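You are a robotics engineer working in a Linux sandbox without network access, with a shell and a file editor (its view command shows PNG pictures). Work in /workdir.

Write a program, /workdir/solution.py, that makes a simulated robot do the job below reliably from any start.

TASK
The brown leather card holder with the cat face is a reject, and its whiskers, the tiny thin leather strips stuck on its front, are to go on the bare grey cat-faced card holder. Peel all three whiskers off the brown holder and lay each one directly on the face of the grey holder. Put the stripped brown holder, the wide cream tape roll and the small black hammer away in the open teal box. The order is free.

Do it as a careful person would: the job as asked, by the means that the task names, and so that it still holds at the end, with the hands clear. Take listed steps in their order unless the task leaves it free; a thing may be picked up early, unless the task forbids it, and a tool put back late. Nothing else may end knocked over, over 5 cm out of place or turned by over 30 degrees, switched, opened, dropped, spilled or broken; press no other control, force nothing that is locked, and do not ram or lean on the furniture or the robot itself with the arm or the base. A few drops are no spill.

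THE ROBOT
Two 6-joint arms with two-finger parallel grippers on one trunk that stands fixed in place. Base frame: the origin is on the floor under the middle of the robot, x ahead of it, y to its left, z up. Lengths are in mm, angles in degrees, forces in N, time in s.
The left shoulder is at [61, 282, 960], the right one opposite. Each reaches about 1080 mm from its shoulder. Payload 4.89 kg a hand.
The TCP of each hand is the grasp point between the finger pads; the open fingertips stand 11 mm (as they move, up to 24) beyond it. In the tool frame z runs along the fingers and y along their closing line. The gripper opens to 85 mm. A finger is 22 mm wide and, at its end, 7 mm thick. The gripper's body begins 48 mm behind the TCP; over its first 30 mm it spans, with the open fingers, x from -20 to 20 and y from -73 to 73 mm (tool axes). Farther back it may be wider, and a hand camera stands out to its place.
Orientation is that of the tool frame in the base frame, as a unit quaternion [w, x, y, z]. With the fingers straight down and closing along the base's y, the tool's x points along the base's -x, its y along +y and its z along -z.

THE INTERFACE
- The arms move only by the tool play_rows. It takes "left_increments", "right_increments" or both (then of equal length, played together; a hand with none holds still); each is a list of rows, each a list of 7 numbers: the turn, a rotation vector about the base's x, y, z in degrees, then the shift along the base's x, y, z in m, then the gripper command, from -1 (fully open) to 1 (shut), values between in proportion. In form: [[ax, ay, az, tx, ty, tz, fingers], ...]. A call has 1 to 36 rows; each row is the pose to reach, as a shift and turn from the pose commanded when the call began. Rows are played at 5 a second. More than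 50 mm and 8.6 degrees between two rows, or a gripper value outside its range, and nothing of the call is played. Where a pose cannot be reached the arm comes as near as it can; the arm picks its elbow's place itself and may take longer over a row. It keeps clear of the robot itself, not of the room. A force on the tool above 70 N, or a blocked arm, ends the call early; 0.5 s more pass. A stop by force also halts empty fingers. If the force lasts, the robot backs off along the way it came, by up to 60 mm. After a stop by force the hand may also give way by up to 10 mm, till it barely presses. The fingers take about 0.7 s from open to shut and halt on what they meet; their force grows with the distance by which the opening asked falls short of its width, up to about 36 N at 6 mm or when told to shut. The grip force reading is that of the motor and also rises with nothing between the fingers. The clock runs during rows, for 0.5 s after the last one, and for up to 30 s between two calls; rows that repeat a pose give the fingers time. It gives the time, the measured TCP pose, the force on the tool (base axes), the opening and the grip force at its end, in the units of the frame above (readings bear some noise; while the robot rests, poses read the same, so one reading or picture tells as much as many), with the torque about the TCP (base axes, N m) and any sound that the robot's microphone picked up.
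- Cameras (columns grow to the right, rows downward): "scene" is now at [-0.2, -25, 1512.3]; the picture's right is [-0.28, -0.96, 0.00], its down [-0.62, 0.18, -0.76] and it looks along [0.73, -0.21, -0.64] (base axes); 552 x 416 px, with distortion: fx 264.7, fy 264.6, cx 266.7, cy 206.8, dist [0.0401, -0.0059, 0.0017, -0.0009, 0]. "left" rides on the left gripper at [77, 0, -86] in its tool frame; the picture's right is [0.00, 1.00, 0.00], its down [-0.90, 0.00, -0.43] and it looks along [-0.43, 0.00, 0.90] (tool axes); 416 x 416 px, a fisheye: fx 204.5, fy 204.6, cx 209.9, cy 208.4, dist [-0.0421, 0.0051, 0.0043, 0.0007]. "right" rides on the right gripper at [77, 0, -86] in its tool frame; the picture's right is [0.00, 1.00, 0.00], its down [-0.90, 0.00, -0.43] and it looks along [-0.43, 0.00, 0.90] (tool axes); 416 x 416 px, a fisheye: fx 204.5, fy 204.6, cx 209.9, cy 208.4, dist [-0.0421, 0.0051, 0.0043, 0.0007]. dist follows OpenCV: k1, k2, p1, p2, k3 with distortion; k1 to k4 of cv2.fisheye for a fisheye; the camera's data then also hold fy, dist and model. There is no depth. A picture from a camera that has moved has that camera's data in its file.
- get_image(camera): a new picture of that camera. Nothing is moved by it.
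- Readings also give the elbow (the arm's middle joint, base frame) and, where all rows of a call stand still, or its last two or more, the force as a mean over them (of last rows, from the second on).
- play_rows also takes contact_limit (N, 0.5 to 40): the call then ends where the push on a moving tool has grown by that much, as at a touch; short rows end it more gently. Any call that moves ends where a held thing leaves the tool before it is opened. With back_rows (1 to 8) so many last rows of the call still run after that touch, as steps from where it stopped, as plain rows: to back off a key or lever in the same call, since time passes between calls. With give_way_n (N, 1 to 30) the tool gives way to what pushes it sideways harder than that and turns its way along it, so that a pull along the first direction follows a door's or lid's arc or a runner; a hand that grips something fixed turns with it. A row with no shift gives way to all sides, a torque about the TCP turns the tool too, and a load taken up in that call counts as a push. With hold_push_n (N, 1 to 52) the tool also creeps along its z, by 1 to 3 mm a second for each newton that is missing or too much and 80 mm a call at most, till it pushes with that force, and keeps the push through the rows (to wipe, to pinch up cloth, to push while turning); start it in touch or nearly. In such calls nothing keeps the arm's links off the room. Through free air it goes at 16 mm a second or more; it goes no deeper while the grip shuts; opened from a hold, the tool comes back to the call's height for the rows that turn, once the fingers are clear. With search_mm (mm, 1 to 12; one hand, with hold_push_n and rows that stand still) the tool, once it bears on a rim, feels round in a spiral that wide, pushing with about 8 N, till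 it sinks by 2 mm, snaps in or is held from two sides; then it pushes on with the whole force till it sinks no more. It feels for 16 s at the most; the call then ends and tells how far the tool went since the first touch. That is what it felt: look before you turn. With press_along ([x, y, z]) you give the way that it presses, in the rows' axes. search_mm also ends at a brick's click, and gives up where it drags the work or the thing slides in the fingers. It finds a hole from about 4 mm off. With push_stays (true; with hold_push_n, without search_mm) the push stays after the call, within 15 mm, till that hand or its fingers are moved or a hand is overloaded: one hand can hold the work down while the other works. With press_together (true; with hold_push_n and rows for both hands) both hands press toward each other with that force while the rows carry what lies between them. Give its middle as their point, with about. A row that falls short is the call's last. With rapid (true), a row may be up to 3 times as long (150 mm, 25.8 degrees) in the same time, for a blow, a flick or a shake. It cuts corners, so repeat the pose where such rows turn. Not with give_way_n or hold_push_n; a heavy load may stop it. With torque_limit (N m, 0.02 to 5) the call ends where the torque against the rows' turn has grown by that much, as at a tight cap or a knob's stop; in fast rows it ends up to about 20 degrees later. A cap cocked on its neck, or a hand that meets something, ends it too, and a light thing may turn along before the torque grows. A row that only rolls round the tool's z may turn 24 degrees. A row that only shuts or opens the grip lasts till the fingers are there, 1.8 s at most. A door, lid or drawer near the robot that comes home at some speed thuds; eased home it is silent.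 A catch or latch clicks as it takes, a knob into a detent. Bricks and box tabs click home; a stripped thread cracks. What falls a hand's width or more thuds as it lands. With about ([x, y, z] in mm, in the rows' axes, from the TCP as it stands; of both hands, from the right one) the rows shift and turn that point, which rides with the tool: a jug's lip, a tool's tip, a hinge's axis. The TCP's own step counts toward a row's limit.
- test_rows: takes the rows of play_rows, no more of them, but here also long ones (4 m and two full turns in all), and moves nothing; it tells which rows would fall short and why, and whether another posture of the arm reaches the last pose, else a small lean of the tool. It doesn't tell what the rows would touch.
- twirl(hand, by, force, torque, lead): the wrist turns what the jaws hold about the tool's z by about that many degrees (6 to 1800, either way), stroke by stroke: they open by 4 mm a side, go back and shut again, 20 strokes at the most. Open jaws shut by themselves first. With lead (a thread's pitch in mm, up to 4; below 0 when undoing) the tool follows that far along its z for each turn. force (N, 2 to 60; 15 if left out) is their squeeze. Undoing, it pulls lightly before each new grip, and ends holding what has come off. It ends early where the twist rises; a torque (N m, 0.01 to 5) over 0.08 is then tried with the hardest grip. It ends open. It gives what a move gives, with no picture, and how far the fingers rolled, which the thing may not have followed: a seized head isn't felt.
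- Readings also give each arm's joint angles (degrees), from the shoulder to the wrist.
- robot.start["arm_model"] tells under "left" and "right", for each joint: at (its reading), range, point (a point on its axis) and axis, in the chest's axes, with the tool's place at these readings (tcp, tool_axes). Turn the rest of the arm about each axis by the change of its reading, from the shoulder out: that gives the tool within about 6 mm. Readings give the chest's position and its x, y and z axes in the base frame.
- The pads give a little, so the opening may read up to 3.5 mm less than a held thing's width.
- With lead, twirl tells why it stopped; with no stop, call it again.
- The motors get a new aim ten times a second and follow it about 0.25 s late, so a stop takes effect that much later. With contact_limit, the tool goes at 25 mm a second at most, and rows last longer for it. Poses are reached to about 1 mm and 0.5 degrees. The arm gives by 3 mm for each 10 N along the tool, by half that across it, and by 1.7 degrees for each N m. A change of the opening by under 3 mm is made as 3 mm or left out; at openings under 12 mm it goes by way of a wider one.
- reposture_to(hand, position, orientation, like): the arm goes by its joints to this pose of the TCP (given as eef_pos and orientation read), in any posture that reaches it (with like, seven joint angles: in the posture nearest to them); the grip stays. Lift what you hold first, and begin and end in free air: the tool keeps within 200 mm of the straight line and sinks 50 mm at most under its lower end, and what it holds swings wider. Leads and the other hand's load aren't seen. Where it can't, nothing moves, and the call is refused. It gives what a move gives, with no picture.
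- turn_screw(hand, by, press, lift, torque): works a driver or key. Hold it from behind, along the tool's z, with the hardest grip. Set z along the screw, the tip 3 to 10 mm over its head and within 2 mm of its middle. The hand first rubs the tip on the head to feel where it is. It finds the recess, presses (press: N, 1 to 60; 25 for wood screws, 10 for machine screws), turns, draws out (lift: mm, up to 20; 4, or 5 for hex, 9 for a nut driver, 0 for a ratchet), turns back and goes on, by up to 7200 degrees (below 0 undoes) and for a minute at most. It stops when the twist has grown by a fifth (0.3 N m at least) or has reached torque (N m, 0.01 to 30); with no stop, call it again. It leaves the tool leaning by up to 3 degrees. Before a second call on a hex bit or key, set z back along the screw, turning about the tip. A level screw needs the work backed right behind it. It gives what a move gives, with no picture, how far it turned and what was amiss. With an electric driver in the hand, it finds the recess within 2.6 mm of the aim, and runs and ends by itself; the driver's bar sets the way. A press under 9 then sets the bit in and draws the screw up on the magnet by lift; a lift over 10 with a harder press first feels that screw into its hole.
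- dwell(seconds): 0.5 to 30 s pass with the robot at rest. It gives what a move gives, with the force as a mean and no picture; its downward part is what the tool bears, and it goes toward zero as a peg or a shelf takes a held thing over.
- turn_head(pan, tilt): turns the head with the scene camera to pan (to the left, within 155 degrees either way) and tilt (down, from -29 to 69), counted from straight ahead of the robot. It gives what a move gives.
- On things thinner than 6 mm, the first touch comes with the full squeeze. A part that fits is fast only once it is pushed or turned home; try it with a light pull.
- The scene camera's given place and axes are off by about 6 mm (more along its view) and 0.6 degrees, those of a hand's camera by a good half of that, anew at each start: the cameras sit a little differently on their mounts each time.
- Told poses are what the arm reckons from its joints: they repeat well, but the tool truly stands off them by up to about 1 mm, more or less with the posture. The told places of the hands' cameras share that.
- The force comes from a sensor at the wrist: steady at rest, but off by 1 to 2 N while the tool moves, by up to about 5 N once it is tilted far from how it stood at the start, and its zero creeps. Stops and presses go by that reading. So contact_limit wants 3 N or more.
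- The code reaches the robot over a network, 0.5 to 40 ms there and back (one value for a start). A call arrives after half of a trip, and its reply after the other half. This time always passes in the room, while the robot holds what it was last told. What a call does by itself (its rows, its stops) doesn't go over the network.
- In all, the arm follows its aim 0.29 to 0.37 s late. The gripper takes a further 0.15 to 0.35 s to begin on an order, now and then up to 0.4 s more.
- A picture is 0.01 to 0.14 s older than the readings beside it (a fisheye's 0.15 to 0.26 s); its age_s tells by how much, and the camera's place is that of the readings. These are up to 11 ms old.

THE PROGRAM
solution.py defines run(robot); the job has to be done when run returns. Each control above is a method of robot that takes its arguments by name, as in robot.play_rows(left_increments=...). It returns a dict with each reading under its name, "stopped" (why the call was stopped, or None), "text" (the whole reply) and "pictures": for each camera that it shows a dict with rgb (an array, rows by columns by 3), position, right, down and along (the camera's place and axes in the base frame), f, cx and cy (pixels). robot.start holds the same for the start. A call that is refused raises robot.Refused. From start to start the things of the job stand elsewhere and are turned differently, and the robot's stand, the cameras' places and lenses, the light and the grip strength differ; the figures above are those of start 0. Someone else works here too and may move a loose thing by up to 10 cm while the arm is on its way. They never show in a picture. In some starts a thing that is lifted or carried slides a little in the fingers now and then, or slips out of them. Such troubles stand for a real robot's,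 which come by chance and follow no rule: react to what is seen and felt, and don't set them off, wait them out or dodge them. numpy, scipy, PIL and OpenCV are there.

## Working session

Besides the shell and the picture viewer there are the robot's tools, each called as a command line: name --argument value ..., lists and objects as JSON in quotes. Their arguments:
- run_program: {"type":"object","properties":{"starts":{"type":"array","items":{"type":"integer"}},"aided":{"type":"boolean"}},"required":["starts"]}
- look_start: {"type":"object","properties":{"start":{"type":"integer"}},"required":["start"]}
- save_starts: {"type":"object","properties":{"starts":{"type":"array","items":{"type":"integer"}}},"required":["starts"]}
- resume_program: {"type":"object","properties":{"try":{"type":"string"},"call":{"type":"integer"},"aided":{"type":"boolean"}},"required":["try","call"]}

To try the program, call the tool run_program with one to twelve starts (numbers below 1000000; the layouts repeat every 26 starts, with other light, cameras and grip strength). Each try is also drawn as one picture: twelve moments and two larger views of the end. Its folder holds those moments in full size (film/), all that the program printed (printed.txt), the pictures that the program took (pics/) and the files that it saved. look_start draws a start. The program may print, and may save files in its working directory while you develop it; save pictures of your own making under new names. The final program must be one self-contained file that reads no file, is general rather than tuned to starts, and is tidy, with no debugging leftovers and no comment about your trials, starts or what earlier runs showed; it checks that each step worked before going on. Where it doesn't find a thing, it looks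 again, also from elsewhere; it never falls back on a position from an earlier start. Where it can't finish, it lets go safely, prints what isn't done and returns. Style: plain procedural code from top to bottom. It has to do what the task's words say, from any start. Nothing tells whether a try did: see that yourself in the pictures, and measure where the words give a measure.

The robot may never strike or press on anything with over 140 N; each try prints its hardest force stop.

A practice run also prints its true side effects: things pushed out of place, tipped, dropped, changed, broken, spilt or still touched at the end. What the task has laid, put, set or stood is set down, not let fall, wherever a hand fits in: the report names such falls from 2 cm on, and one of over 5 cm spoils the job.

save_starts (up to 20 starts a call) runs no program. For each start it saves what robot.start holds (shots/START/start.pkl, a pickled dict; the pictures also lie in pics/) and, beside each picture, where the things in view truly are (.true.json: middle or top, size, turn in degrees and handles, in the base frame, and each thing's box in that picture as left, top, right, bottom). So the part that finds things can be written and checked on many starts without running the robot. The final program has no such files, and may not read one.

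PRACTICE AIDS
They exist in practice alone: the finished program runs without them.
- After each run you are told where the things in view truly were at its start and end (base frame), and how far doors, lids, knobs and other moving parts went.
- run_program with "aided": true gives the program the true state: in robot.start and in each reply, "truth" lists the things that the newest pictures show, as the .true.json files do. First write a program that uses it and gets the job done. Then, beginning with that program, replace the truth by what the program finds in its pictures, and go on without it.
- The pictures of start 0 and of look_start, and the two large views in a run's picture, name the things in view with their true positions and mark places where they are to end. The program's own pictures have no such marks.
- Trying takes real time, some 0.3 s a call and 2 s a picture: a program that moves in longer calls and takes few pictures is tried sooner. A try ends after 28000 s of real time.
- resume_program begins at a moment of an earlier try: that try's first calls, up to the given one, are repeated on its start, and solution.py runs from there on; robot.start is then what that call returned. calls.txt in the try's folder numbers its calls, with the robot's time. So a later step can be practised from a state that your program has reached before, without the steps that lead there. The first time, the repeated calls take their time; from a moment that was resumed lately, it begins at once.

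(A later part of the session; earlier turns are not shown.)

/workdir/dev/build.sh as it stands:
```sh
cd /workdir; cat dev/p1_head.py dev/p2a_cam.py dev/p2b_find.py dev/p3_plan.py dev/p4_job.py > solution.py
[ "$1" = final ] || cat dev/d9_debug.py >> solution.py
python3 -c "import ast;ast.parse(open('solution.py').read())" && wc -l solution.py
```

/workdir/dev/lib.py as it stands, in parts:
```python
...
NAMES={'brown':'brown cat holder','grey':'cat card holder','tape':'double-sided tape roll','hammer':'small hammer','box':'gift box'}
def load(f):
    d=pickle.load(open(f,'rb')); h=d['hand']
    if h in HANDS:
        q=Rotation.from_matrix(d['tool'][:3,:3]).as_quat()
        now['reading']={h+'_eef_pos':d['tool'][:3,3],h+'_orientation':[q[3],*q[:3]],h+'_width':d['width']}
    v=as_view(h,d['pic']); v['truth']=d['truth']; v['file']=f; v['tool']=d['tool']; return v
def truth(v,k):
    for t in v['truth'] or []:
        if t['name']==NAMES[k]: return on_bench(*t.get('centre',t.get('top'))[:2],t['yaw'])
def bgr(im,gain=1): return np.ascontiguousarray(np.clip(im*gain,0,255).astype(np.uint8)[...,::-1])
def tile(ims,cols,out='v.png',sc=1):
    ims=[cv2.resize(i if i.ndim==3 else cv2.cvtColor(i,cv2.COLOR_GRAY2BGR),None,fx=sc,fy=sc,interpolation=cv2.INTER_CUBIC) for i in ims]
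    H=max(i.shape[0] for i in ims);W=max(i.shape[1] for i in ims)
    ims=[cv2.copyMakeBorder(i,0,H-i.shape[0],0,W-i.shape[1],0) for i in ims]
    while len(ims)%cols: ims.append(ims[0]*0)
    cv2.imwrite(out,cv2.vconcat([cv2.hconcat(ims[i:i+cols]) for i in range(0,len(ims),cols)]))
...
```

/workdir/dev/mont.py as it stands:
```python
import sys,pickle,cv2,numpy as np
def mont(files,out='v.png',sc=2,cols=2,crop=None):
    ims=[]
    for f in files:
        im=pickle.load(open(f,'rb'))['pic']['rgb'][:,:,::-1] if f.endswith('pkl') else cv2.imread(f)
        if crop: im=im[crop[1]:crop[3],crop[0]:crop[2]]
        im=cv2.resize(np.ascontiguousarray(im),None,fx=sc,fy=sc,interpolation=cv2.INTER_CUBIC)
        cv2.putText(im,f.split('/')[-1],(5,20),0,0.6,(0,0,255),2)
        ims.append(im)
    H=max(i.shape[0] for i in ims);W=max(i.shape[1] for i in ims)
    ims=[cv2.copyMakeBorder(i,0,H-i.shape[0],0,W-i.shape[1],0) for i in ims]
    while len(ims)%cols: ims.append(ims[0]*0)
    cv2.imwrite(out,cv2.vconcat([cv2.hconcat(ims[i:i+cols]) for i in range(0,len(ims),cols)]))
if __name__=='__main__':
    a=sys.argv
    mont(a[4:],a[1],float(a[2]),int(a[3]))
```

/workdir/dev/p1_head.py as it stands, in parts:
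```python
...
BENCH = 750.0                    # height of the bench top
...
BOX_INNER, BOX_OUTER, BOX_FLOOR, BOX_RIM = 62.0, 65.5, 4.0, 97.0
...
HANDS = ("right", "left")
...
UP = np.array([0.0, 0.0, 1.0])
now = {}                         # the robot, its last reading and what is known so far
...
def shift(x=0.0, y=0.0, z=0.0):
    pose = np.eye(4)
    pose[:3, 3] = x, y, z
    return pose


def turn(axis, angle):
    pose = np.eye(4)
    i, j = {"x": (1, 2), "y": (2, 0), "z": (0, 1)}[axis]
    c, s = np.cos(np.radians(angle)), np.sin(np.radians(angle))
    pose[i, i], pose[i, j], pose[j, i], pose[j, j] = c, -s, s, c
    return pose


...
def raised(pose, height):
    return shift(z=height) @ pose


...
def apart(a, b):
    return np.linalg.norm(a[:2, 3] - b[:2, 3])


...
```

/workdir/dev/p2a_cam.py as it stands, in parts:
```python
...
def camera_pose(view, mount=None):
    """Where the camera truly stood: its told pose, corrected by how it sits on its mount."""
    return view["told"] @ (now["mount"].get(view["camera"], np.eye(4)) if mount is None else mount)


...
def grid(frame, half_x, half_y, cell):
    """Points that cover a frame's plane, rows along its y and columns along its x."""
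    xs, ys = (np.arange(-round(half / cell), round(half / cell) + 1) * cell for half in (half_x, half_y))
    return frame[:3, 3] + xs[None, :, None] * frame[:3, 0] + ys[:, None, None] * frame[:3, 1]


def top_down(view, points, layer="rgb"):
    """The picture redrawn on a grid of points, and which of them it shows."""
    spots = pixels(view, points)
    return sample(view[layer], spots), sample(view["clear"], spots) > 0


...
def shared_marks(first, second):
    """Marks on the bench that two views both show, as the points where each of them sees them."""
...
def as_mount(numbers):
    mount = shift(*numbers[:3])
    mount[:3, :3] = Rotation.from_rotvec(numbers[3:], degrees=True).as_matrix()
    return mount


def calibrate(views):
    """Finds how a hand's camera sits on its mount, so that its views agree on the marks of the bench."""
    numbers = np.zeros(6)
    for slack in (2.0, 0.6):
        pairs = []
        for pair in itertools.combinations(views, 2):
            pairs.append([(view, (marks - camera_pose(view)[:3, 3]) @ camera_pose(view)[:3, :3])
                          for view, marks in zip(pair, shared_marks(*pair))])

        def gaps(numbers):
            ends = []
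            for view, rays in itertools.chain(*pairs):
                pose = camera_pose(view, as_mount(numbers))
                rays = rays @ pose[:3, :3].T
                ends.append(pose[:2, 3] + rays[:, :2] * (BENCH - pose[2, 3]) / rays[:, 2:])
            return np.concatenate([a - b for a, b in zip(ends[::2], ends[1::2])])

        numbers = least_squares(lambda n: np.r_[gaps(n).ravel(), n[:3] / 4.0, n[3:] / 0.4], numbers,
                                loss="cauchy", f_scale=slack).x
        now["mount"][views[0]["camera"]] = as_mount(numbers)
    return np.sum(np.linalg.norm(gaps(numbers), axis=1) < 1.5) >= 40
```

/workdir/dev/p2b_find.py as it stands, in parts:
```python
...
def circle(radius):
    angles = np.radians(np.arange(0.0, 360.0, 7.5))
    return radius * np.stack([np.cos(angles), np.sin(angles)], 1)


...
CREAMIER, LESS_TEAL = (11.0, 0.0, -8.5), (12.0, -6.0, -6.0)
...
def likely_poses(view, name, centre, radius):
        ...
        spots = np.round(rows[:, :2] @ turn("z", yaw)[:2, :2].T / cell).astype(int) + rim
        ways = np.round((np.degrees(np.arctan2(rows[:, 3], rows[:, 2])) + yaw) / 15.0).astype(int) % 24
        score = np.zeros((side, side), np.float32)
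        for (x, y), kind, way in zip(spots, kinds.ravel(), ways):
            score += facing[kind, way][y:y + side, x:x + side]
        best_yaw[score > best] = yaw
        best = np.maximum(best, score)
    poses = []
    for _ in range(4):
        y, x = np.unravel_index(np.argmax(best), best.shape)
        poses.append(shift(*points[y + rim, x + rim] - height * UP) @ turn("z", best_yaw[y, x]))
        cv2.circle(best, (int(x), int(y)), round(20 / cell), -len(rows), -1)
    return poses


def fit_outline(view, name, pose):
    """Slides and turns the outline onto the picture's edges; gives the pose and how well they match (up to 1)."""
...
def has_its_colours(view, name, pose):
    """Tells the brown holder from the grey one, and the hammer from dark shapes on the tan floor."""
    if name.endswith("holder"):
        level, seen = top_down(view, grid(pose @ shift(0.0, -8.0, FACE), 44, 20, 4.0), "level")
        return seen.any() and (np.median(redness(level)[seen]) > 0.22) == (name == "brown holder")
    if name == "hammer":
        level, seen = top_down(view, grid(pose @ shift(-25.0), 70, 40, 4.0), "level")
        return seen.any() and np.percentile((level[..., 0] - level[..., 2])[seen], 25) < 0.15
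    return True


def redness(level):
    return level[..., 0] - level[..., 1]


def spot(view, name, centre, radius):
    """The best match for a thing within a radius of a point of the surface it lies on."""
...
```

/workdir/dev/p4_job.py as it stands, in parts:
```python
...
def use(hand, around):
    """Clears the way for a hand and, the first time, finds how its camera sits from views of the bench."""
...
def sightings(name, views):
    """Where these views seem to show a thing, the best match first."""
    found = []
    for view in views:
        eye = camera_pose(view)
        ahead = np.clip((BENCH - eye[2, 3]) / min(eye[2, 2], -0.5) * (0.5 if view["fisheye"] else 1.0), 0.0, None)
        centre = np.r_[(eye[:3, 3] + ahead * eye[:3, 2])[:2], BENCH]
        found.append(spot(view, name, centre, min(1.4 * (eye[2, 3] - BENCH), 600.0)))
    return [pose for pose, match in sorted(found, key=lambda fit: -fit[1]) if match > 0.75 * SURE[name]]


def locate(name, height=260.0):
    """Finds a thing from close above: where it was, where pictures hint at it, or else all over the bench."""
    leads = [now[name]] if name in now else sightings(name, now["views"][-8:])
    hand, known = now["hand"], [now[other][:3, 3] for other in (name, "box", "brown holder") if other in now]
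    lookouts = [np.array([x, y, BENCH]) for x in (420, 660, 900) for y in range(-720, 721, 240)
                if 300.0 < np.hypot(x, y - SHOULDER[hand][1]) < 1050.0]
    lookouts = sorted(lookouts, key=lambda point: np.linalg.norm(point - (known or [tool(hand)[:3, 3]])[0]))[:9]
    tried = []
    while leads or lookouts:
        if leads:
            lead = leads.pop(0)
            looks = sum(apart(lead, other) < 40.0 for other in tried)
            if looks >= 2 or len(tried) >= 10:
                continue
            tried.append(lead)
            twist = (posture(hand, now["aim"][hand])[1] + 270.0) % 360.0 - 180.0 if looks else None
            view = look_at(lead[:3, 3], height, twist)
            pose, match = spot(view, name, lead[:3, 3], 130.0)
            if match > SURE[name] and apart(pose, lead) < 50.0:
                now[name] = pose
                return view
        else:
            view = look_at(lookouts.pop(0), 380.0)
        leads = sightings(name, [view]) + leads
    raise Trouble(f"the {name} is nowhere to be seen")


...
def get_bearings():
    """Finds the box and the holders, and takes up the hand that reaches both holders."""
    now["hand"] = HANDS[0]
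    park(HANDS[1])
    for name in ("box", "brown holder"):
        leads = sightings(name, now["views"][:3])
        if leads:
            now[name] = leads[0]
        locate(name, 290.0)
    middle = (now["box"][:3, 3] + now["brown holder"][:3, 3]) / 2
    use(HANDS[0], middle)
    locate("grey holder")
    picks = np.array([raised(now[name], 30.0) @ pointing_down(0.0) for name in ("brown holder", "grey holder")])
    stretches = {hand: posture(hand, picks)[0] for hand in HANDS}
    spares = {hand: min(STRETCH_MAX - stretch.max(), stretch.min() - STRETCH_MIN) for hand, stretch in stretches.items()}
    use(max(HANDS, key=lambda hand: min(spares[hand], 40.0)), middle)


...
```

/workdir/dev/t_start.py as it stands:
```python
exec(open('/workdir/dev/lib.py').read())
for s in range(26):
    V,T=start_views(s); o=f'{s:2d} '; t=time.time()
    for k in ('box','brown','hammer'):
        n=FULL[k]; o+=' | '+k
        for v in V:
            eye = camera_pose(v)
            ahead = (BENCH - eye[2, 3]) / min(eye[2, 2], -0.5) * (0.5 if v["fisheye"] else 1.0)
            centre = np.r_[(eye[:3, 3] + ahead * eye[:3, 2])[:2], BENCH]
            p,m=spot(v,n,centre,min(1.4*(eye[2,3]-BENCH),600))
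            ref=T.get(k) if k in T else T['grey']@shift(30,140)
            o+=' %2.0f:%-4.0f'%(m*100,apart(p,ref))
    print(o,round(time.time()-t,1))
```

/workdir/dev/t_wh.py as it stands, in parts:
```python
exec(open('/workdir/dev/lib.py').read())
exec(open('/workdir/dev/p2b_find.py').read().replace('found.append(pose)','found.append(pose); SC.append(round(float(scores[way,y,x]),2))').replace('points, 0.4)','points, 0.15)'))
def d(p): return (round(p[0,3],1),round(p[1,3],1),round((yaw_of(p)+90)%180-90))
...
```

```bash
cd /workdir; python3 - <<'E'
s=open('/workdir/dev/p2b_find.py').read()
s=s.replace('''    """Tells the brown holder from the grey one, and the hammer from dark shapes on the tan floor."""
''','''    """Tells the brown holder from the grey one, the hammer from shapes on the tan floor, the box by its walls."""
''')
s=s.replace('''25) < 0.15
    return True
''','''25) < 0.15
    if name == "box":
        walls = [pose @ turn("z", side) @ shift(BOX_OUTER, 0.0, 55.0) @ turn("y", 90) for side in range(0, 360, 90)]
        facing = [grid(wall, 36, 54, 9.0) for wall in walls if (camera_pose(view)[:3, 3] - wall[:3, 3]) @ wall[:3, 2] > 30.0]
        if facing:
            level, seen = top_down(view, np.array(facing), "level")
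            return seen.sum() < 20 or np.mean((level[..., 2] - level[..., 0])[seen] > 0.5) > 0.45
    return True
''')
s=s.replace('''    for _ in range(4):
        y, x = np.unravel_index(np.argmax(best), best.shape)
        poses.append(shift(*points[y + rim, x + rim] - height * UP) @ turn("z", best_yaw[y, x]))
        cv2.circle(best, (int(x), int(y)), round(20 / cell), -len(rows), -1)
    return poses
''','''    for _ in range(40):
        y, x = np.unravel_index(np.argmax(best), best.shape)
        poses.append(shift(*points[y + rim, x + rim] - height * UP) @ turn("z", best_yaw[y, x]))
        cv2.circle(best, (int(x), int(y)), round(20 / cell), -len(rows), -1)
    return list(itertools.islice((pose for pose in poses if has_its_colours(view, name, pose)), 4)) or poses[:1]
''')
open('/workdir/dev/p2b_find.py','w').write(s)
s=open('/workdir/dev/p4_job.py').read()
a=s.index('    for name in ("box", "brown holder"):\n        leads'); b=s.index('    picks = np.array')
s=s[:a]+'''    locate("brown holder")
    use(HANDS[0], now["brown holder"][:3, 3])
    locate("box", 290.0)
    locate("grey holder")
'''+s[b:]
s=s.replace('''40.0)), middle)''','''40.0)), now["brown holder"][:3, 3])''')
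s=s.replace('''sightings(name, now["views"][-8:])''','''sightings(name, now["views"][:3] + now["views"][3:][-4:])''')
open('/workdir/dev/p4_job.py','w').write(s)
E
sed -i "s/for k in ('box','brown','hammer')/for k in ('box','grey','tape')/" dev/t_start.py; timeout 550 python3 -u dev/t_start.py
```

```text
 0  | box 68:13   43:13   38:387  | grey 94:7    91:4    92:1    | tape 40:5    52:1    47:5    2.9
 1  | box 66:25   44:15   81:17   | grey 94:8    92:7    90:7    | tape  0:982  53:5    61:6    2.5
 2  | box 64:20   21:13   40:364  | grey 93:14   91:7    91:6    | tape 35:416  15:602  10:614  1.9
 3  | box  0:348  76:9    68:154  | grey 60:635  89:7    91:5    | tape  0:852  44:9    58:6    1.9
 4  | box 64:21    0:198  34:372  | grey 95:12   93:1    91:3    | tape 37:9     7:446  40:3    1.8
 5  | box 64:27   46:13   38:52   | grey 93:6    91:7    86:3    | tape 21:74   59:4    24:11   1.8
 6  | box 66:18   36:78   43:23   | grey 91:1    90:5    85:9    | tape  0:733   8:158  13:69   1.8
 7  | box 65:40    0:187  47:8    | grey 89:25   89:3    90:4    | tape 31:31   50:3    60:6    1.9
 8  | box 56:6    52:17   54:24   | grey 94:17   92:3    90:5    | tape 34:12   54:2    43:2    1.9
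 9  | box 61:25   43:15   44:16   | grey 92:5    91:6    90:7    | tape 43:9    10:525  52:8    2.0
10  | box 59:22   44:42   44:22   | grey 91:5    91:3    93:8    | tape 30:9    51:1    55:6    2.8
11  | box 69:33    0:619  41:37   | grey 93:13   90:7    88:4    | tape 37:21   11:76   30:7    1.7
12  | box 65:17   73:15   39:389  | grey 94:3    95:6    92:5    | tape  0:729  51:4    50:5    2.2
13  | box 63:36   58:12   19:509  | grey 93:12   91:5    89:3    | tape 32:19   46:1    13:588  2.0
14  | box 60:11   48:4    65:8    | grey 96:14   94:3    91:9    | tape  0:660  13:768  38:16   1.8
15  | box 64:23   34:58   40:17   | grey 90:9    86:11   86:5    | tape 25:492  11:530  37:3    1.9
16  | box 64:17   60:13   61:23   | grey 92:8    93:10   92:6    | tape  0:816  18:125  59:4    1.6
17  | box 68:41   42:19   52:19   | grey 94:25   91:1    89:5    | tape 37:31   64:6    42:1    1.9
18  | box 65:40   55:64   39:395  | grey 93:7    90:4    90:8    | tape 19:867   8:435  46:5    1.8
19  | box 62:12    0:167  26:20   | grey 91:4    90:5    88:8    | tape 27:766  46:3    13:149  1.6
20  | box 81:13    0:370  31:539  | grey 89:7    59:527  88:5    | tape 25:211  26:104  14:463  1.8
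21  | box 59:9    65:19   41:34   | grey 92:9    92:7    94:6    | tape  6:937  16:520  64:7    1.7
22  | box 69:20    0:19   43:25   | grey 90:8    90:6    91:8    | tape 22:512  10:648  13:197  1.9
23  | box 70:23   35:63    0:245  | grey 92:8    71:9    91:10   | tape 25:493  12:237  13:67   1.7
24  | box 59:14   68:4    36:346  | grey 94:9    90:2    93:4    | tape  4:882  10:528  52:4    1.6
25  | box 60:20    7:32   32:21   | grey 93:6    90:10   92:9    | tape 38:9    42:3    15:154  2.1
```

```bash
cd /workdir; sed -i 's/if match > 0.75 \* SURE\[name\]\]/if match > 0.68 * SURE[name]]/' dev/p4_job.py; sh dev/build.sh; python3 -m pyflakes solution.py 2>/dev/null | head
```

```text
1179 solution.py
```

run_program --starts '[0,3,20]' --aided true

```text
start 0: the program ran to its end; ended at 75 s after 37 calls; force stops 0; side effects: none; picture: runs/009_start0/film.png
truly, at the start (base frame, mm): cat card holder middle [720.0, -13.0, 753.0], turned -59.0 degrees; brown cat holder middle [609.0, 114.0, 753.0], turned -45.0 degrees; double-sided tape roll middle [773.0, 143.0, 762.0], turned -45.0 degrees; small hammer middle [910.0, -201.0, 758.0], turned -134.0 degrees; folded leather liner sheet middle [684.0, 378.0, 759.0], its own corners [[446.0, 404.0, 758.0], [448.0, 400.0, 757.0], [664.0, 616.0, 757.0], [661.0, 619.0, 759.0]], 52% lying open; folded faux leather middle [697.0, 373.0, 758.0], its own corners [[565.0, 293.0, 761.0], [447.0, 399.0, 754.0], [664.0, 616.0, 755.0], [661.0, 619.0, 761.0]], 59% lying open; faux leather sheet middle [695.0, 377.0, 753.0], its own corners [[462.0, 408.0, 753.0], [722.0, 136.0, 753.0], [928.0, 352.0, 753.0], [667.0, 613.0, 753.0]], 100% lying open; faux leather sheet middle [695.0, 376.0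, 751.0], its own corners [[463.0, 409.0, 751.0], [722.0, 132.0, 751.0], [930.0, 350.0, 751.0], [667.0, 613.0, 751.0]], 100% lying open; leather offcut middle [502.0, 249.0, 751.0], turned -45.0 degrees; leather offcut middle [498.0, 238.0, 752.0], turned -45.0 degrees; leather offcut middle [483.0, 236.0, 752.0], turned -45.0 degrees; leather offcut middle [487.0, 220.0, 752.0], turned -45.0 degrees; leather offcut middle [457.0, 280.0, 751.0], turned -45.0 degrees; leather offcut middle [463.0, 223.0, 750.0], turned -45.0 degrees; leather offcut middle [445.0, 244.0, 751.0], turned -45.0 degrees; tape liner scrap middle [431.0, 245.0, 752.0], turned -45.0 degrees
truly, at the end (base frame, mm): cat card holder middle [720.0, -13.0, 753.0], turned -59.0 degrees; brown cat holder middle [609.0, 114.0, 753.0], turned -45.0 degrees; double-sided tape roll middle [773.0, 143.0, 762.0], turned -45.0 degrees; small hammer middle [910.0, -201.0, 758.0], turned -134.0 degrees; folded leather liner sheet middle [684.0, 378.0, 759.0], its own corners [[446.0, 404.0, 758.0], [448.0, 400.0, 757.0], [664.0, 616.0, 757.0], [661.0, 619.0, 759.0]], 52% lying open; folded faux leather middle [697.0, 373.0, 758.0], its own corners [[565.0, 293.0, 761.0], [447.0, 399.0, 754.0], [664.0, 616.0, 755.0], [661.0, 619.0, 761.0]], 59% lying open; faux leather sheet middle [695.0, 377.0, 753.0], its own corners [[462.0, 408.0, 753.0], [722.0, 136.0, 753.0], [928.0, 352.0, 753.0], [667.0, 613.0, 753.0]], 100% lying open
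truly, parts that move: table drawer slides from 0 (shut) to 280 (open) mm: 0 at the start, 0 to 0 on the way, 0 at the end; rivet press lever turns from 0 (shut) to 55 (open) degrees: -0 at the start, -0 to -0 on the way, -0 at the end; rivet press ram slides from 0 (shut) to 26 (open) mm: -0 at the start, -0 to -0 on the way, -0 at the end
Not done: the whole job (the box is nowhere to be seen)
end 75 s

start 3: the program ran to its end; ended at 92 s after 44 calls; force stops 0; side effects: none; picture: runs/009_start3/film.png
truly, at the start (base frame, mm): cat card holder middle [350.0, -469.0, 753.0], turned -104.0 degrees; brown cat holder middle [361.0, -300.0, 753.0], turned -90.0 degrees; gift box top [485.0, -550.0, 754.0], turned -90.0 degrees; double-sided tape roll middle [498.0, -396.0, 762.0], turned -90.0 degrees; small hammer middle [286.0, -677.0, 758.0], turned 78.0 degrees; gift box middle [485.0, -550.0, 798.0], turned -90.0 degrees; leather offcut middle [371.0, -75.0, 751.0], turned -90.0 degrees; leather offcut middle [371.0, -134.0, 752.0], turned -90.0 degrees; leather offcut middle [341.0, -58.0, 751.0], turned -90.0 degrees; leather offcut middle [358.0, -124.0, 752.0], turned -90.0 degrees; tape liner scrap middle [335.0, -67.0, 752.0], turned -90.0 degrees; leather offcut middle [338.0, -92.0, 751.0], turned -90.0 degrees; thread wisp middle [328.0, -72.0, 750.0], turned -90.0 degrees; leather offcut middle [350.0, -138.0, 752.0], turned -90.0 degrees; leather offcut middle [335.0, -120.0, 750.0], turned -90.0 degrees; folded leather liner sheet middle [601.0, -167.0, 759.0], its own corners [[451.0, 20.0, 758.0], [450.0, 16.0, 757.0], [755.0, 16.0, 757.0], [755.0, 20.0, 759.0]], 52% lying open
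truly, at the end (base frame, mm): cat card holder middle [350.0, -469.0, 753.0], turned -104.0 degrees; brown cat holder middle [361.0, -300.0, 753.0], turned -90.0 degrees; gift box top [485.0, -550.0, 754.0], turned -90.0 degrees; double-sided tape roll middle [498.0, -396.0, 762.0], turned -90.0 degrees; small hammer middle [286.0, -677.0, 758.0], turned 78.0 degrees; gift box middle [485.0, -550.0, 798.0], turned -90.0 degrees; leather patch middle [613.0, -597.0, 756.0], turned -75.0 degrees; thread spool middle [521.0, -682.0, 774.0], turned -122.0 degrees; leather thread caddy middle [518.0, -695.0, 781.0], turned -90.0 degrees; six-prong pricking iron middle [496.0, -712.0, 768.0], turned -4.0 degrees
truly, parts that move: table drawer slides from 0 (shut) to 280 (open) mm: 0 at the start, 0 to 0 on the way, 0 at the end; rivet press lever turns from 0 (shut) to 55 (open) degrees: -0 at the start, -0 to -0 on the way, -0 at the end; rivet press ram slides from 0 (shut) to 26 (open) mm: -0 at the start, -0 to -0 on the way, -0 at the end
Not done: the whole job (the box is nowhere to be seen)
end 92 s

start 20: the program ran to its end; ended at 93 s after 44 calls; force stops 0; side effects: none; picture: runs/009_start20/film.png
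truly, at the start (base frame, mm): cat card holder middle [827.0, -49.0, 753.0], turned -59.0 degrees; brown cat holder middle [715.0, 79.0, 753.0], turned -45.0 degrees; double-sided tape roll middle [879.0, 108.0, 762.0], turned -45.0 degrees; small hammer middle [1040.0, -286.0, 758.0], turned -157.0 degrees; tape liner scrap middle [531.0, 225.0, 752.0], turned -45.0 degrees; leather offcut middle [552.0, 209.0, 751.0], turned -45.0 degrees; thread wisp middle [530.0, 216.0, 750.0], turned -45.0 degrees; leather offcut middle [569.0, 188.0, 750.0], turned -45.0 degrees; leather offcut middle [589.0, 201.0, 752.0], turned -45.0 degrees; leather offcut middle [593.0, 185.0, 752.0], turned -45.0 degrees; leather offcut middle [563.0, 244.0, 751.0], turned -45.0 degrees; leather offcut middle [604.0, 203.0, 752.0], turned -45.0 degrees; folded leather liner sheet middle [790.0, 343.0, 759.0], its own corners [[552.0, 368.0, 758.0], [554.0, 365.0, 757.0], [770.0, 581.0, 757.0], [767.0, 583.0, 759.0]], 52% lying open; folded faux leather middle [803.0, 338.0, 758.0], its own corners [[671.0, 258.0, 761.0], [553.0, 364.0, 754.0], [770.0, 581.0, 755.0], [767.0, 583.0, 761.0]], 59% lying open; faux leather sheet middle [801.0, 342.0, 753.0], its own corners [[568.0, 373.0, 753.0], [828.0, 101.0, 753.0], [1034.0, 316.0, 753.0], [773.0, 578.0, 753.0]], 100% lying open; faux leather sheet middle [801.0, 341.0, 751.0], its own corners [[569.0, 374.0, 751.0], [828.0, 97.0, 751.0], [1036.0, 314.0, 751.0], [773.0, 578.0, 751.0]], 100% lying open
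truly, at the end (base frame, mm): cat card holder middle [827.0, -49.0, 753.0], turned -59.0 degrees; brown cat holder middle [715.0, 79.0, 753.0], turned -45.0 degrees; double-sided tape roll middle [879.0, 108.0, 762.0], turned -45.0 degrees; small hammer middle [1040.0, -286.0, 758.0], turned -157.0 degrees
truly, parts that move: table drawer slides from 0 (shut) to 280 (open) mm: 0 at the start, 0 to 0 on the way, 0 at the end
Not done: the whole job (the box is nowhere to be seen)
end 93 s
```

```bash
cd /workdir; for s in 0 3; do grep -v play runs/009_start$s/log.txt | cut -c1-110 | head -34; done; python3 dev/mont.py v.png 1 3 runs/009_start0/0[1-9]*.pkl
```

```text
   2.2   spot brown holder (606.6 118.5 750.0 y-45) 0.93
   2.2   spot brown holder (610.0 114.4 750.0 y-45) 0.85
   2.2   spot brown holder (609.1 116.0 750.0 y-45) 0.90
   7.0 LOOK 01_get_bearings-locate-look_at [('crooked b', [615.0, 82.0, 756.0], 3.0, 0), ('cat card ', [720.0,
   7.0   spot brown holder (610.6 114.5 750.0 y-45) 0.92
  10.6 LOOK 02_get_bearings-use-look_at [('cat card ', [720.0, -13.0, 753.0], -59.0, 0), ('brown whi', [593.0,
  17.1 LOOK 03_get_bearings-use-look_at [('cat card ', [720.0, -13.0, 753.0], -59.0, 0), ('brown cat', [609.0,
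  20.9 LOOK 04_get_bearings-use-look_at [('cat card ', [720.0, -13.0, 753.0], -59.0, 0), ('brown whi', [593.0,
  20.9   calibrate True [ 0.  -9.4 29.4] [ 0.07  0.14 -0.27]
  20.9   spot box (868.3 29.4 750.0 y38) 0.68
  20.9   spot box (524.2 -138.8 750.0 y47) 0.40
  20.9   spot box (867.9 29.7 750.0 y43) 0.43
  20.9   spot box (644.4 56.6 750.0 y46) 0.47
  20.9   spot box (654.8 133.4 750.0 y47) 0.38
  20.9   spot box (674.8 101.6 750.0 y42) 0.40
  20.9   spot box (608.5 37.8 750.0 y45) 0.48
  27.5 LOOK 05_get_bearings-locate-look_at [('crooked b', [615.0, 82.0, 756.0], 3.0, 0), ('cat card ', [720.0,
  27.5   spot box (767.3 -61.8 750.0 y49) 0.46
  27.5   spot box (728.1 -28.3 750.0 y50) 0.44
  30.7 LOOK 06_get_bearings-locate-look_at [('cat card ', [720.0, -13.0, 753.0], -59.0, 0), ('brown cat', [609
  30.7   spot box (689.4 -46.1 750.0 y48) 0.57
  33.0 LOOK 07_get_bearings-locate-look_at [('cat card ', [720.0, -13.0, 753.0], -59.0, 0), ('brown whi', [579
  33.0   spot box (613.4 -127.8 750.0 y45) 0.50
  33.0   spot box (613.5 -127.6 750.0 y45) 0.49
  36.5 LOOK 08_get_bearings-locate-look_at [('cat card ', [720.0, -13.0, 753.0], -59.0, 0), ('brown cat', [609
  36.5   spot box (858.1 46.3 750.0 y44) 0.00
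  39.6 LOOK 09_get_bearings-locate-look_at [('cat card ', [720.0, -13.0, 753.0], -59.0, 0), ('brown cat', [609
  39.6   spot box (869.6 7.8 750.0 y80) 0.31
  42.7 LOOK 10_get_bearings-locate-look_at [('cat card ', [720.0, -13.0, 753.0], -59.0, 0), ('brown cat', [609
  42.7   spot box (825.4 39.8 750.0 y38) 0.48
  46.8 LOOK 11_get_bearings-locate-look_at [('crooked b', [615.0, 82.0, 756.0], 3.0, 0), ('cat card ', [720.0,
  46.8   spot box (718.2 -51.9 750.0 y49) 0.56
  51.0 LOOK 12_get_bearings-locate-look_at [('cat card ', [720.0, -13.0, 753.0], -59.0, 0), ('brown cat', [609
  51.0   spot box (756.4 -74.8 750.0 y47) 0.44
   3.7   spot brown holder (354.2 -297.9 750.0 y-91) 0.91
   3.7   spot brown holder (356.2 -304.2 750.0 y-90) 0.89
   3.7   spot brown holder (357.7 -304.2 750.0 y-90) 0.91
   7.6 LOOK 01_get_bearings-locate-look_at [('crooked b', [343.0, -327.0, 756.0], -42.0, 0), ('cat card ', [35
   7.6   spot brown holder (359.4 -302.9 750.0 y-90) 0.92
  12.8 LOOK 02_get_bearings-use-look_at [('cat card ', [350.0, -469.0, 753.0], -104.0, 0), ('brown whi', [364.
  19.1 LOOK 03_get_bearings-use-look_at [('cat card ', [350.0, -469.0, 753.0], -104.0, 0), ('brown cat', [361.
  22.4 LOOK 04_get_bearings-use-look_at [('cat card ', [350.0, -469.0, 753.0], -104.0, 0), ('brown whi', [344.
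  22.4   calibrate True [ 0.2 -0.4  8.4] [-0.12  0.05  0.17]
  22.4   spot box (317.5 -855.3 750.0 y21) 0.00
  22.4   spot box (344.1 -492.2 750.0 y1) 0.66
  22.4   spot box (484.8 -559.2 750.0 y2) 0.76
  22.4   spot box (296.5 -355.4 750.0 y2) 0.58
  22.4   spot box (303.1 -276.2 750.0 y0) 0.46
  22.4   spot box (345.6 -421.6 750.0 y-0) 0.60
  22.4   spot box (476.2 -533.5 750.0 y1) 0.61
  29.4 LOOK 05_get_bearings-locate-look_at [('crooked b', [343.0, -327.0, 756.0], -42.0, 0), ('cat card ', [35
  29.4   spot box (479.3 -546.0 750.0 y0) 0.59
  29.4   spot box (479.4 -546.0 750.0 y0) 0.59
  34.0 LOOK 06_get_bearings-locate-look_at [('cat card ', [350.0, -469.0, 753.0], -104.0, 0), ('brown cat', [3
  34.0   spot box (479.6 -546.4 750.0 y-1) 0.50
  34.0   spot box (479.4 -546.6 750.0 y-1) 0.49
  36.4 LOOK 07_get_bearings-locate-look_at [('cat card ', [350.0, -469.0, 753.0], -104.0, 0), ('brown cat', [3
  36.4   spot box (333.7 -490.0 750.0 y1) 0.67
  36.4   spot box (333.9 -490.0 750.0 y1) 0.68
  45.8 LOOK 08_get_bearings-locate-look_at [('cat card ', [350.0, -469.0, 753.0], -104.0, 0), ('brown cat', [3
  45.8   spot box (306.8 -479.7 750.0 y-0) 0.52
  45.8   spot box (307.0 -479.7 750.0 y-0) 0.52
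  48.1 LOOK 09_get_bearings-locate-look_at [('cat card ', [350.0, -469.0, 753.0], -104.0, 0), ('brown cat', [3
  48.1   spot box (311.5 -451.0 750.0 y0) 0.56
  48.1   spot box (311.7 -450.9 750.0 y0) 0.55
  50.4 LOOK 10_get_bearings-locate-look_at [('cat card ', [350.0, -469.0, 753.0], -104.0, 0), ('brown cat', [3
  50.4   spot box (346.6 -465.5 750.0 y-1) 0.72
  50.4   spot box (346.6 -465.6 750.0 y-1) 0.72
```

View /workdir/v.png

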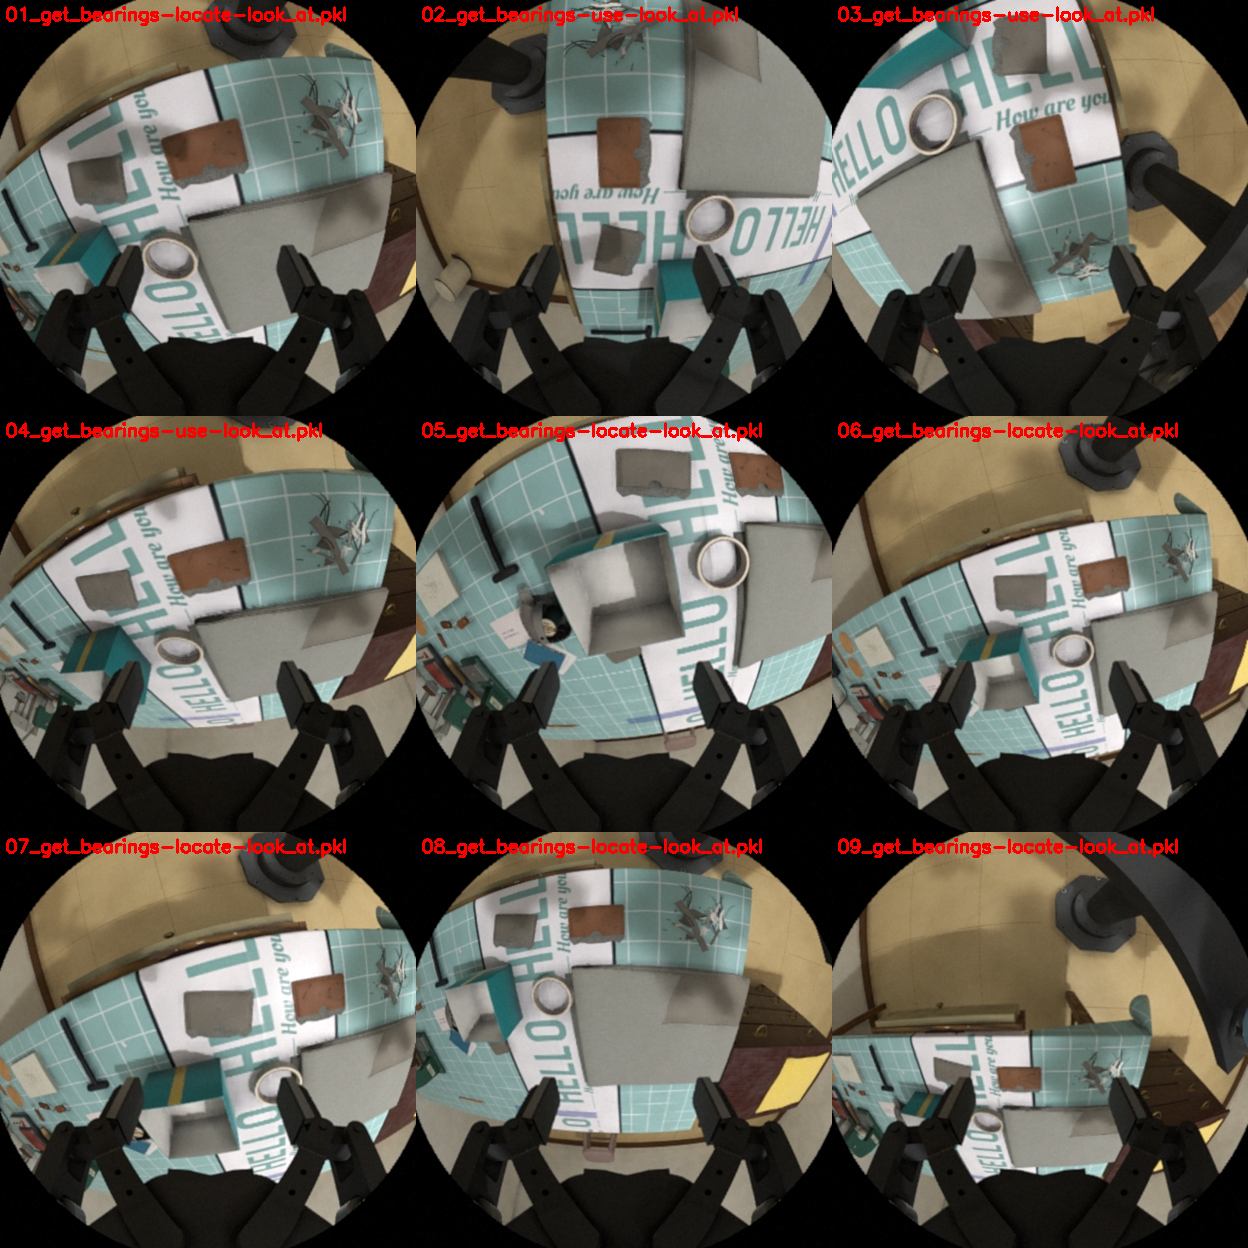

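```bash
cd /workdir; python3 - <<'E'
s=open('/workdir/dev/p2a_cam.py').read()
a=s.index('def calibrate')
s=s[:a]+'''def calibrate(views):
    """Finds how a hand's camera sits on its mount, so that its views agree on the marks of the bench."""
    numbers, camera = np.zeros(6), views[0]["camera"]
    for slack in (3.0, 0.8):
        rays = [(view, (marks - camera_pose(view)[:3, 3]) @ camera_pose(view)[:3, :3])
                for pair in itertools.combinations(views, 2) for view, marks in zip(pair, shared_marks(*pair))]

        def gaps(numbers):
            ends = []
            for view, local in rays:
                pose = camera_pose(view, as_mount(numbers))
                down = local @ pose[:3, :3].T
                ends.append(pose[:2, 3] + down[:, :2] * (BENCH - pose[2, 3]) / down[:, 2:])
            return np.concatenate(ends[::2]) - np.concatenate(ends[1::2])

        def misfits(numbers):
            gap = gaps(numbers)
            damped = gap / np.sqrt(1.0 + np.sum(gap ** 2, 1, keepdims=True) / slack ** 2)
            return np.r_[damped.ravel(), numbers / (2.5, 2.5, 5.0, 0.3, 0.3, 0.3)]

        numbers = least_squares(misfits, numbers).x
        now["mount"][camera] = as_mount(numbers)
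    return np.sum(np.linalg.norm(gaps(numbers), axis=1) < 1.2) >= 60
'''
open('/workdir/dev/p2a_cam.py','w').write(s)
E
cat > dev/t_cal2.py <<'E'
exec(open('/workdir/dev/lib.py').read())
def nums(h='right'):
    m=now['mount'][h]; return np.r_[m[:3,3],Rotation.from_matrix(m[:3,:3]).as_rotvec(degrees=True)]
for run,sets in (('009_start0',[(1,2,3),(0,1,2,3),(1,4,3),(2,4,6),(0,4,6),(0,1,2,3,4,5,6,7)]),('009_start3',[(1,2,3),(0,1,2,3),(1,4,3),(2,4,6),(0,4,5),(0,1,2,3,4,5,6,7)]),('009_start20',[(1,2,3),(0,1,2,3),(1,4,3),(2,4,6),(0,4,5),(0,1,2,3,4,5,6,7)]),('007_start8',[(0,1,2),(0,1,2,3,4,6)]),('007_start20',[(0,1,2),(0,1,2,3,4,6)])):
    V=[load(f) for f in sorted(glob.glob(f'runs/{run}/*.pkl'))[:9]]
    T={}
    for v in V:
        for k in NAMES:
            if truth(v,k) is not None: T.setdefault(k,truth(v,k))
    print(run,[tuple(np.round(camera_pose(v)[:3,3]).astype(int).tolist()) for v in V])
    for c in sets:
        now['mount']={}; t=time.time(); ok=calibrate([V[i] for i in c]); t=time.time()-t
        e=[apart(fit_outline(v,'brown holder',T['brown'])[0],T['brown']) for v in V[:4]]
        b=max((fit_outline(v,'box',T['box']) for v in V),key=lambda f:f[1])
        print('  ',c,ok,nums(),np.array(e),'box %.2f %.1f'%(b[1],apart(b[0],T['box'])),'%.1fs'%t)
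E
timeout 550 python3 -u dev/t_cal2.py
```

```text
009_start0 [(567, 95, 1011), (575, 149, 1031), (635, 72, 1031), (490, 45, 992), (777, -24, 1041), (602, -34, 1131), (645, -72, 1041), (562, 142, 1131), (372, -47, 1131)]
   (1, 2, 3) True [ 0.29 -2.14  1.66 -0.    0.05 -0.12] [0.25 0.74 0.25 0.64] box 0.73 2.3 0.7s
   (0, 1, 2, 3) True [ 0.42 -2.94  4.59  0.    0.03 -0.14] [0.35 0.74 0.25 0.64] box 0.72 4.8 1.5s
   (1, 4, 3) True [ 0.37 -1.48  0.38  0.05 -0.01  0.05] [0.25 0.7  0.   0.52] box 0.73 1.7 0.6s
   (2, 4, 6) True [ 0.29 -2.05  0.69  0.03 -0.1   0.17] [0.45 1.14 0.56 0.74] box 0.73 2.6 0.7s
   (0, 4, 6) True [-0.    0.64  2.13  0.12 -0.1   0.03] [2.39 1.82 2.39 1.99] box 0.73 1.4 0.7s
   (0, 1, 2, 3, 4, 5, 6, 7) True [ 0.63 -1.84  0.72  0.02 -0.05  0.04] [0.25 0.7  0.   0.83] box 0.73 1.9 7.0s
009_start3 [(320, -331, 1010), (360, -252, 1030), (346, -351, 1030), (221, -302, 989), (440, -533, 1039), (453, -591, 1040), (318, -537, 1039), (384, -504, 1040), (398, -422, 1040)]
   (1, 2, 3) True [ 0.08  1.16  2.67 -0.14  0.09  0.14] [0.74 0.25 0.7  0.51] box 0.67 9.5 0.6s
   (0, 1, 2, 3) True [-0.01  2.6  -2.15 -0.13  0.09  0.2 ] [0.7  0.25 0.7  0.45] box 0.90 1.1 1.2s
   (1, 4, 3) True [-0.2   3.33 -3.1  -0.03  0.12  0.26] [0.7  0.35 0.7  0.35] box 0.92 1.0 0.6s
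   (2, 4, 6) True [-0.24  2.85 -3.39 -0.15  0.    0.34] [1.07 0.35 0.99 0.98] box 0.92 1.4 0.7s
   (0, 4, 5) True [ 0.    2.71 -3.68 -0.22  0.02  0.25] [0.74 0.5  0.83 0.7 ] box 0.92 1.1 0.6s
   (0, 1, 2, 3, 4, 5, 6, 7) True [-0.18  3.09 -3.31 -0.12  0.09  0.29] [0.74 0.25 0.74 0.45] box 0.92 1.0 5.9s
009_start20 [(682, 55, 1015), (691, 122, 1035), (728, 34, 1035), (596, 10, 995), (813, -43, 1045), (776, -83, 1045), (909, 11, 1045), (723, -17, 1135), (820, -19, 1045)]
   (1, 2, 3) True [-0.27 -1.87  1.6  -0.05 -0.24 -0.19] [0.25 0.25 0.35 0.35] box 0.57 3.4 0.6s
   (0, 1, 2, 3) True [-0.25 -1.12 -1.65 -0.06 -0.24 -0.21] [0.   0.25 0.35 0.35] box 0.75 2.0 1.2s
   (1, 4, 3) True [-0.31  1.04 -8.11 -0.02 -0.16 -0.29] [0.35 0.25 0.   0.25] box 0.95 1.1 0.5s
   (2, 4, 6) True [-0.49  0.93 -7.94  0.01 -0.15 -0.32] [0.35 0.35 0.51 0.25] box 0.95 1.1 0.7s
   (0, 4, 5) True [-0.86  1.53 -7.94  0.06 -0.24 -0.28] [0.7  0.74 0.83 0.95] box 0.95 0.5 0.6s
   (0, 1, 2, 3, 4, 5, 6, 7) True [-0.38  0.78 -7.97 -0.04 -0.18 -0.3 ] [0.   0.35 0.25 0.  ] box 0.95 1.1 6.9s
007_start8 [(645, 26, 1038), (665, -14, 1039), (554, -42, 997), (489, -7, 837), (488, 93, 837), (589, -7, 836), (588, 93, 837), (554, 27, 988), (500, 81, 943)]
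   (0, 1, 2) True [ 2.59  0.84 -0.76  0.14  0.2   0.21] [0.7  0.7  1.23 0.45] box 0.87 1.2 0.7s
   (0, 1, 2, 3, 4, 6) True [ 2.73 -0.25  1.53  0.12  0.18  0.2 ] [1.42 1.42 1.48 0.56] box 0.86 2.7 4.0s
007_start20 [(792, 44, 1029), (786, -9, 1029), (734, 4, 990), (668, 36, 829), (672, 126, 830), (758, 32, 830), (754, 116, 830), (727, 63, 979), (713, 78, 926)]
   (0, 1, 2) True [-0.42  0.63 -8.68 -0.11 -0.22 -0.19] [0.25 0.25 0.35 0.74] box 0.82 2.0 0.8s
   (0, 1, 2, 3, 4, 6) True [-0.9   0.04 -7.48 -0.12 -0.12 -0.23] [0.45 0.7  0.74 0.7 ] box 0.83 1.8 2.7s
```

```bash
cd /workdir; cat > dev/t_box.py <<'E'
exec(open('/workdir/dev/lib.py').read())
ims=[]
for run,ids in (('009_start0',(4,6,5)),('009_start3',(4,5)),('009_start20',(4,6))):
    V=[load(f) for f in sorted(glob.glob(f'runs/{run}/*.pkl'))[:9]]
    now['mount']={}; calibrate([V[i] for i in (1,4,3,2)])
    T=[truth(v,'box') for v in V if truth(v,'box') is not None][0]
    for i in ids:
        v=V[i]; P,m=fit_outline(v,'box',T)
        g=grid(raised(P,97),90,90,0.6)
        im,seen=top_down(v,g); lev,_=top_down(v,g,'level')
        c=lev@LESS_TEAL
        a=bgr(im,1.2); cv2.putText(a,'%.2f'%m,(5,15),0,0.6,(0,0,255),2)
        ims+=[a,np.clip(128+40*(c-np.median(c[110:190,110:190])),0,255).astype(np.uint8)]
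tile(ims,4,sc=1)
E
python3 dev/t_box.py
```

```text
(no output)
```

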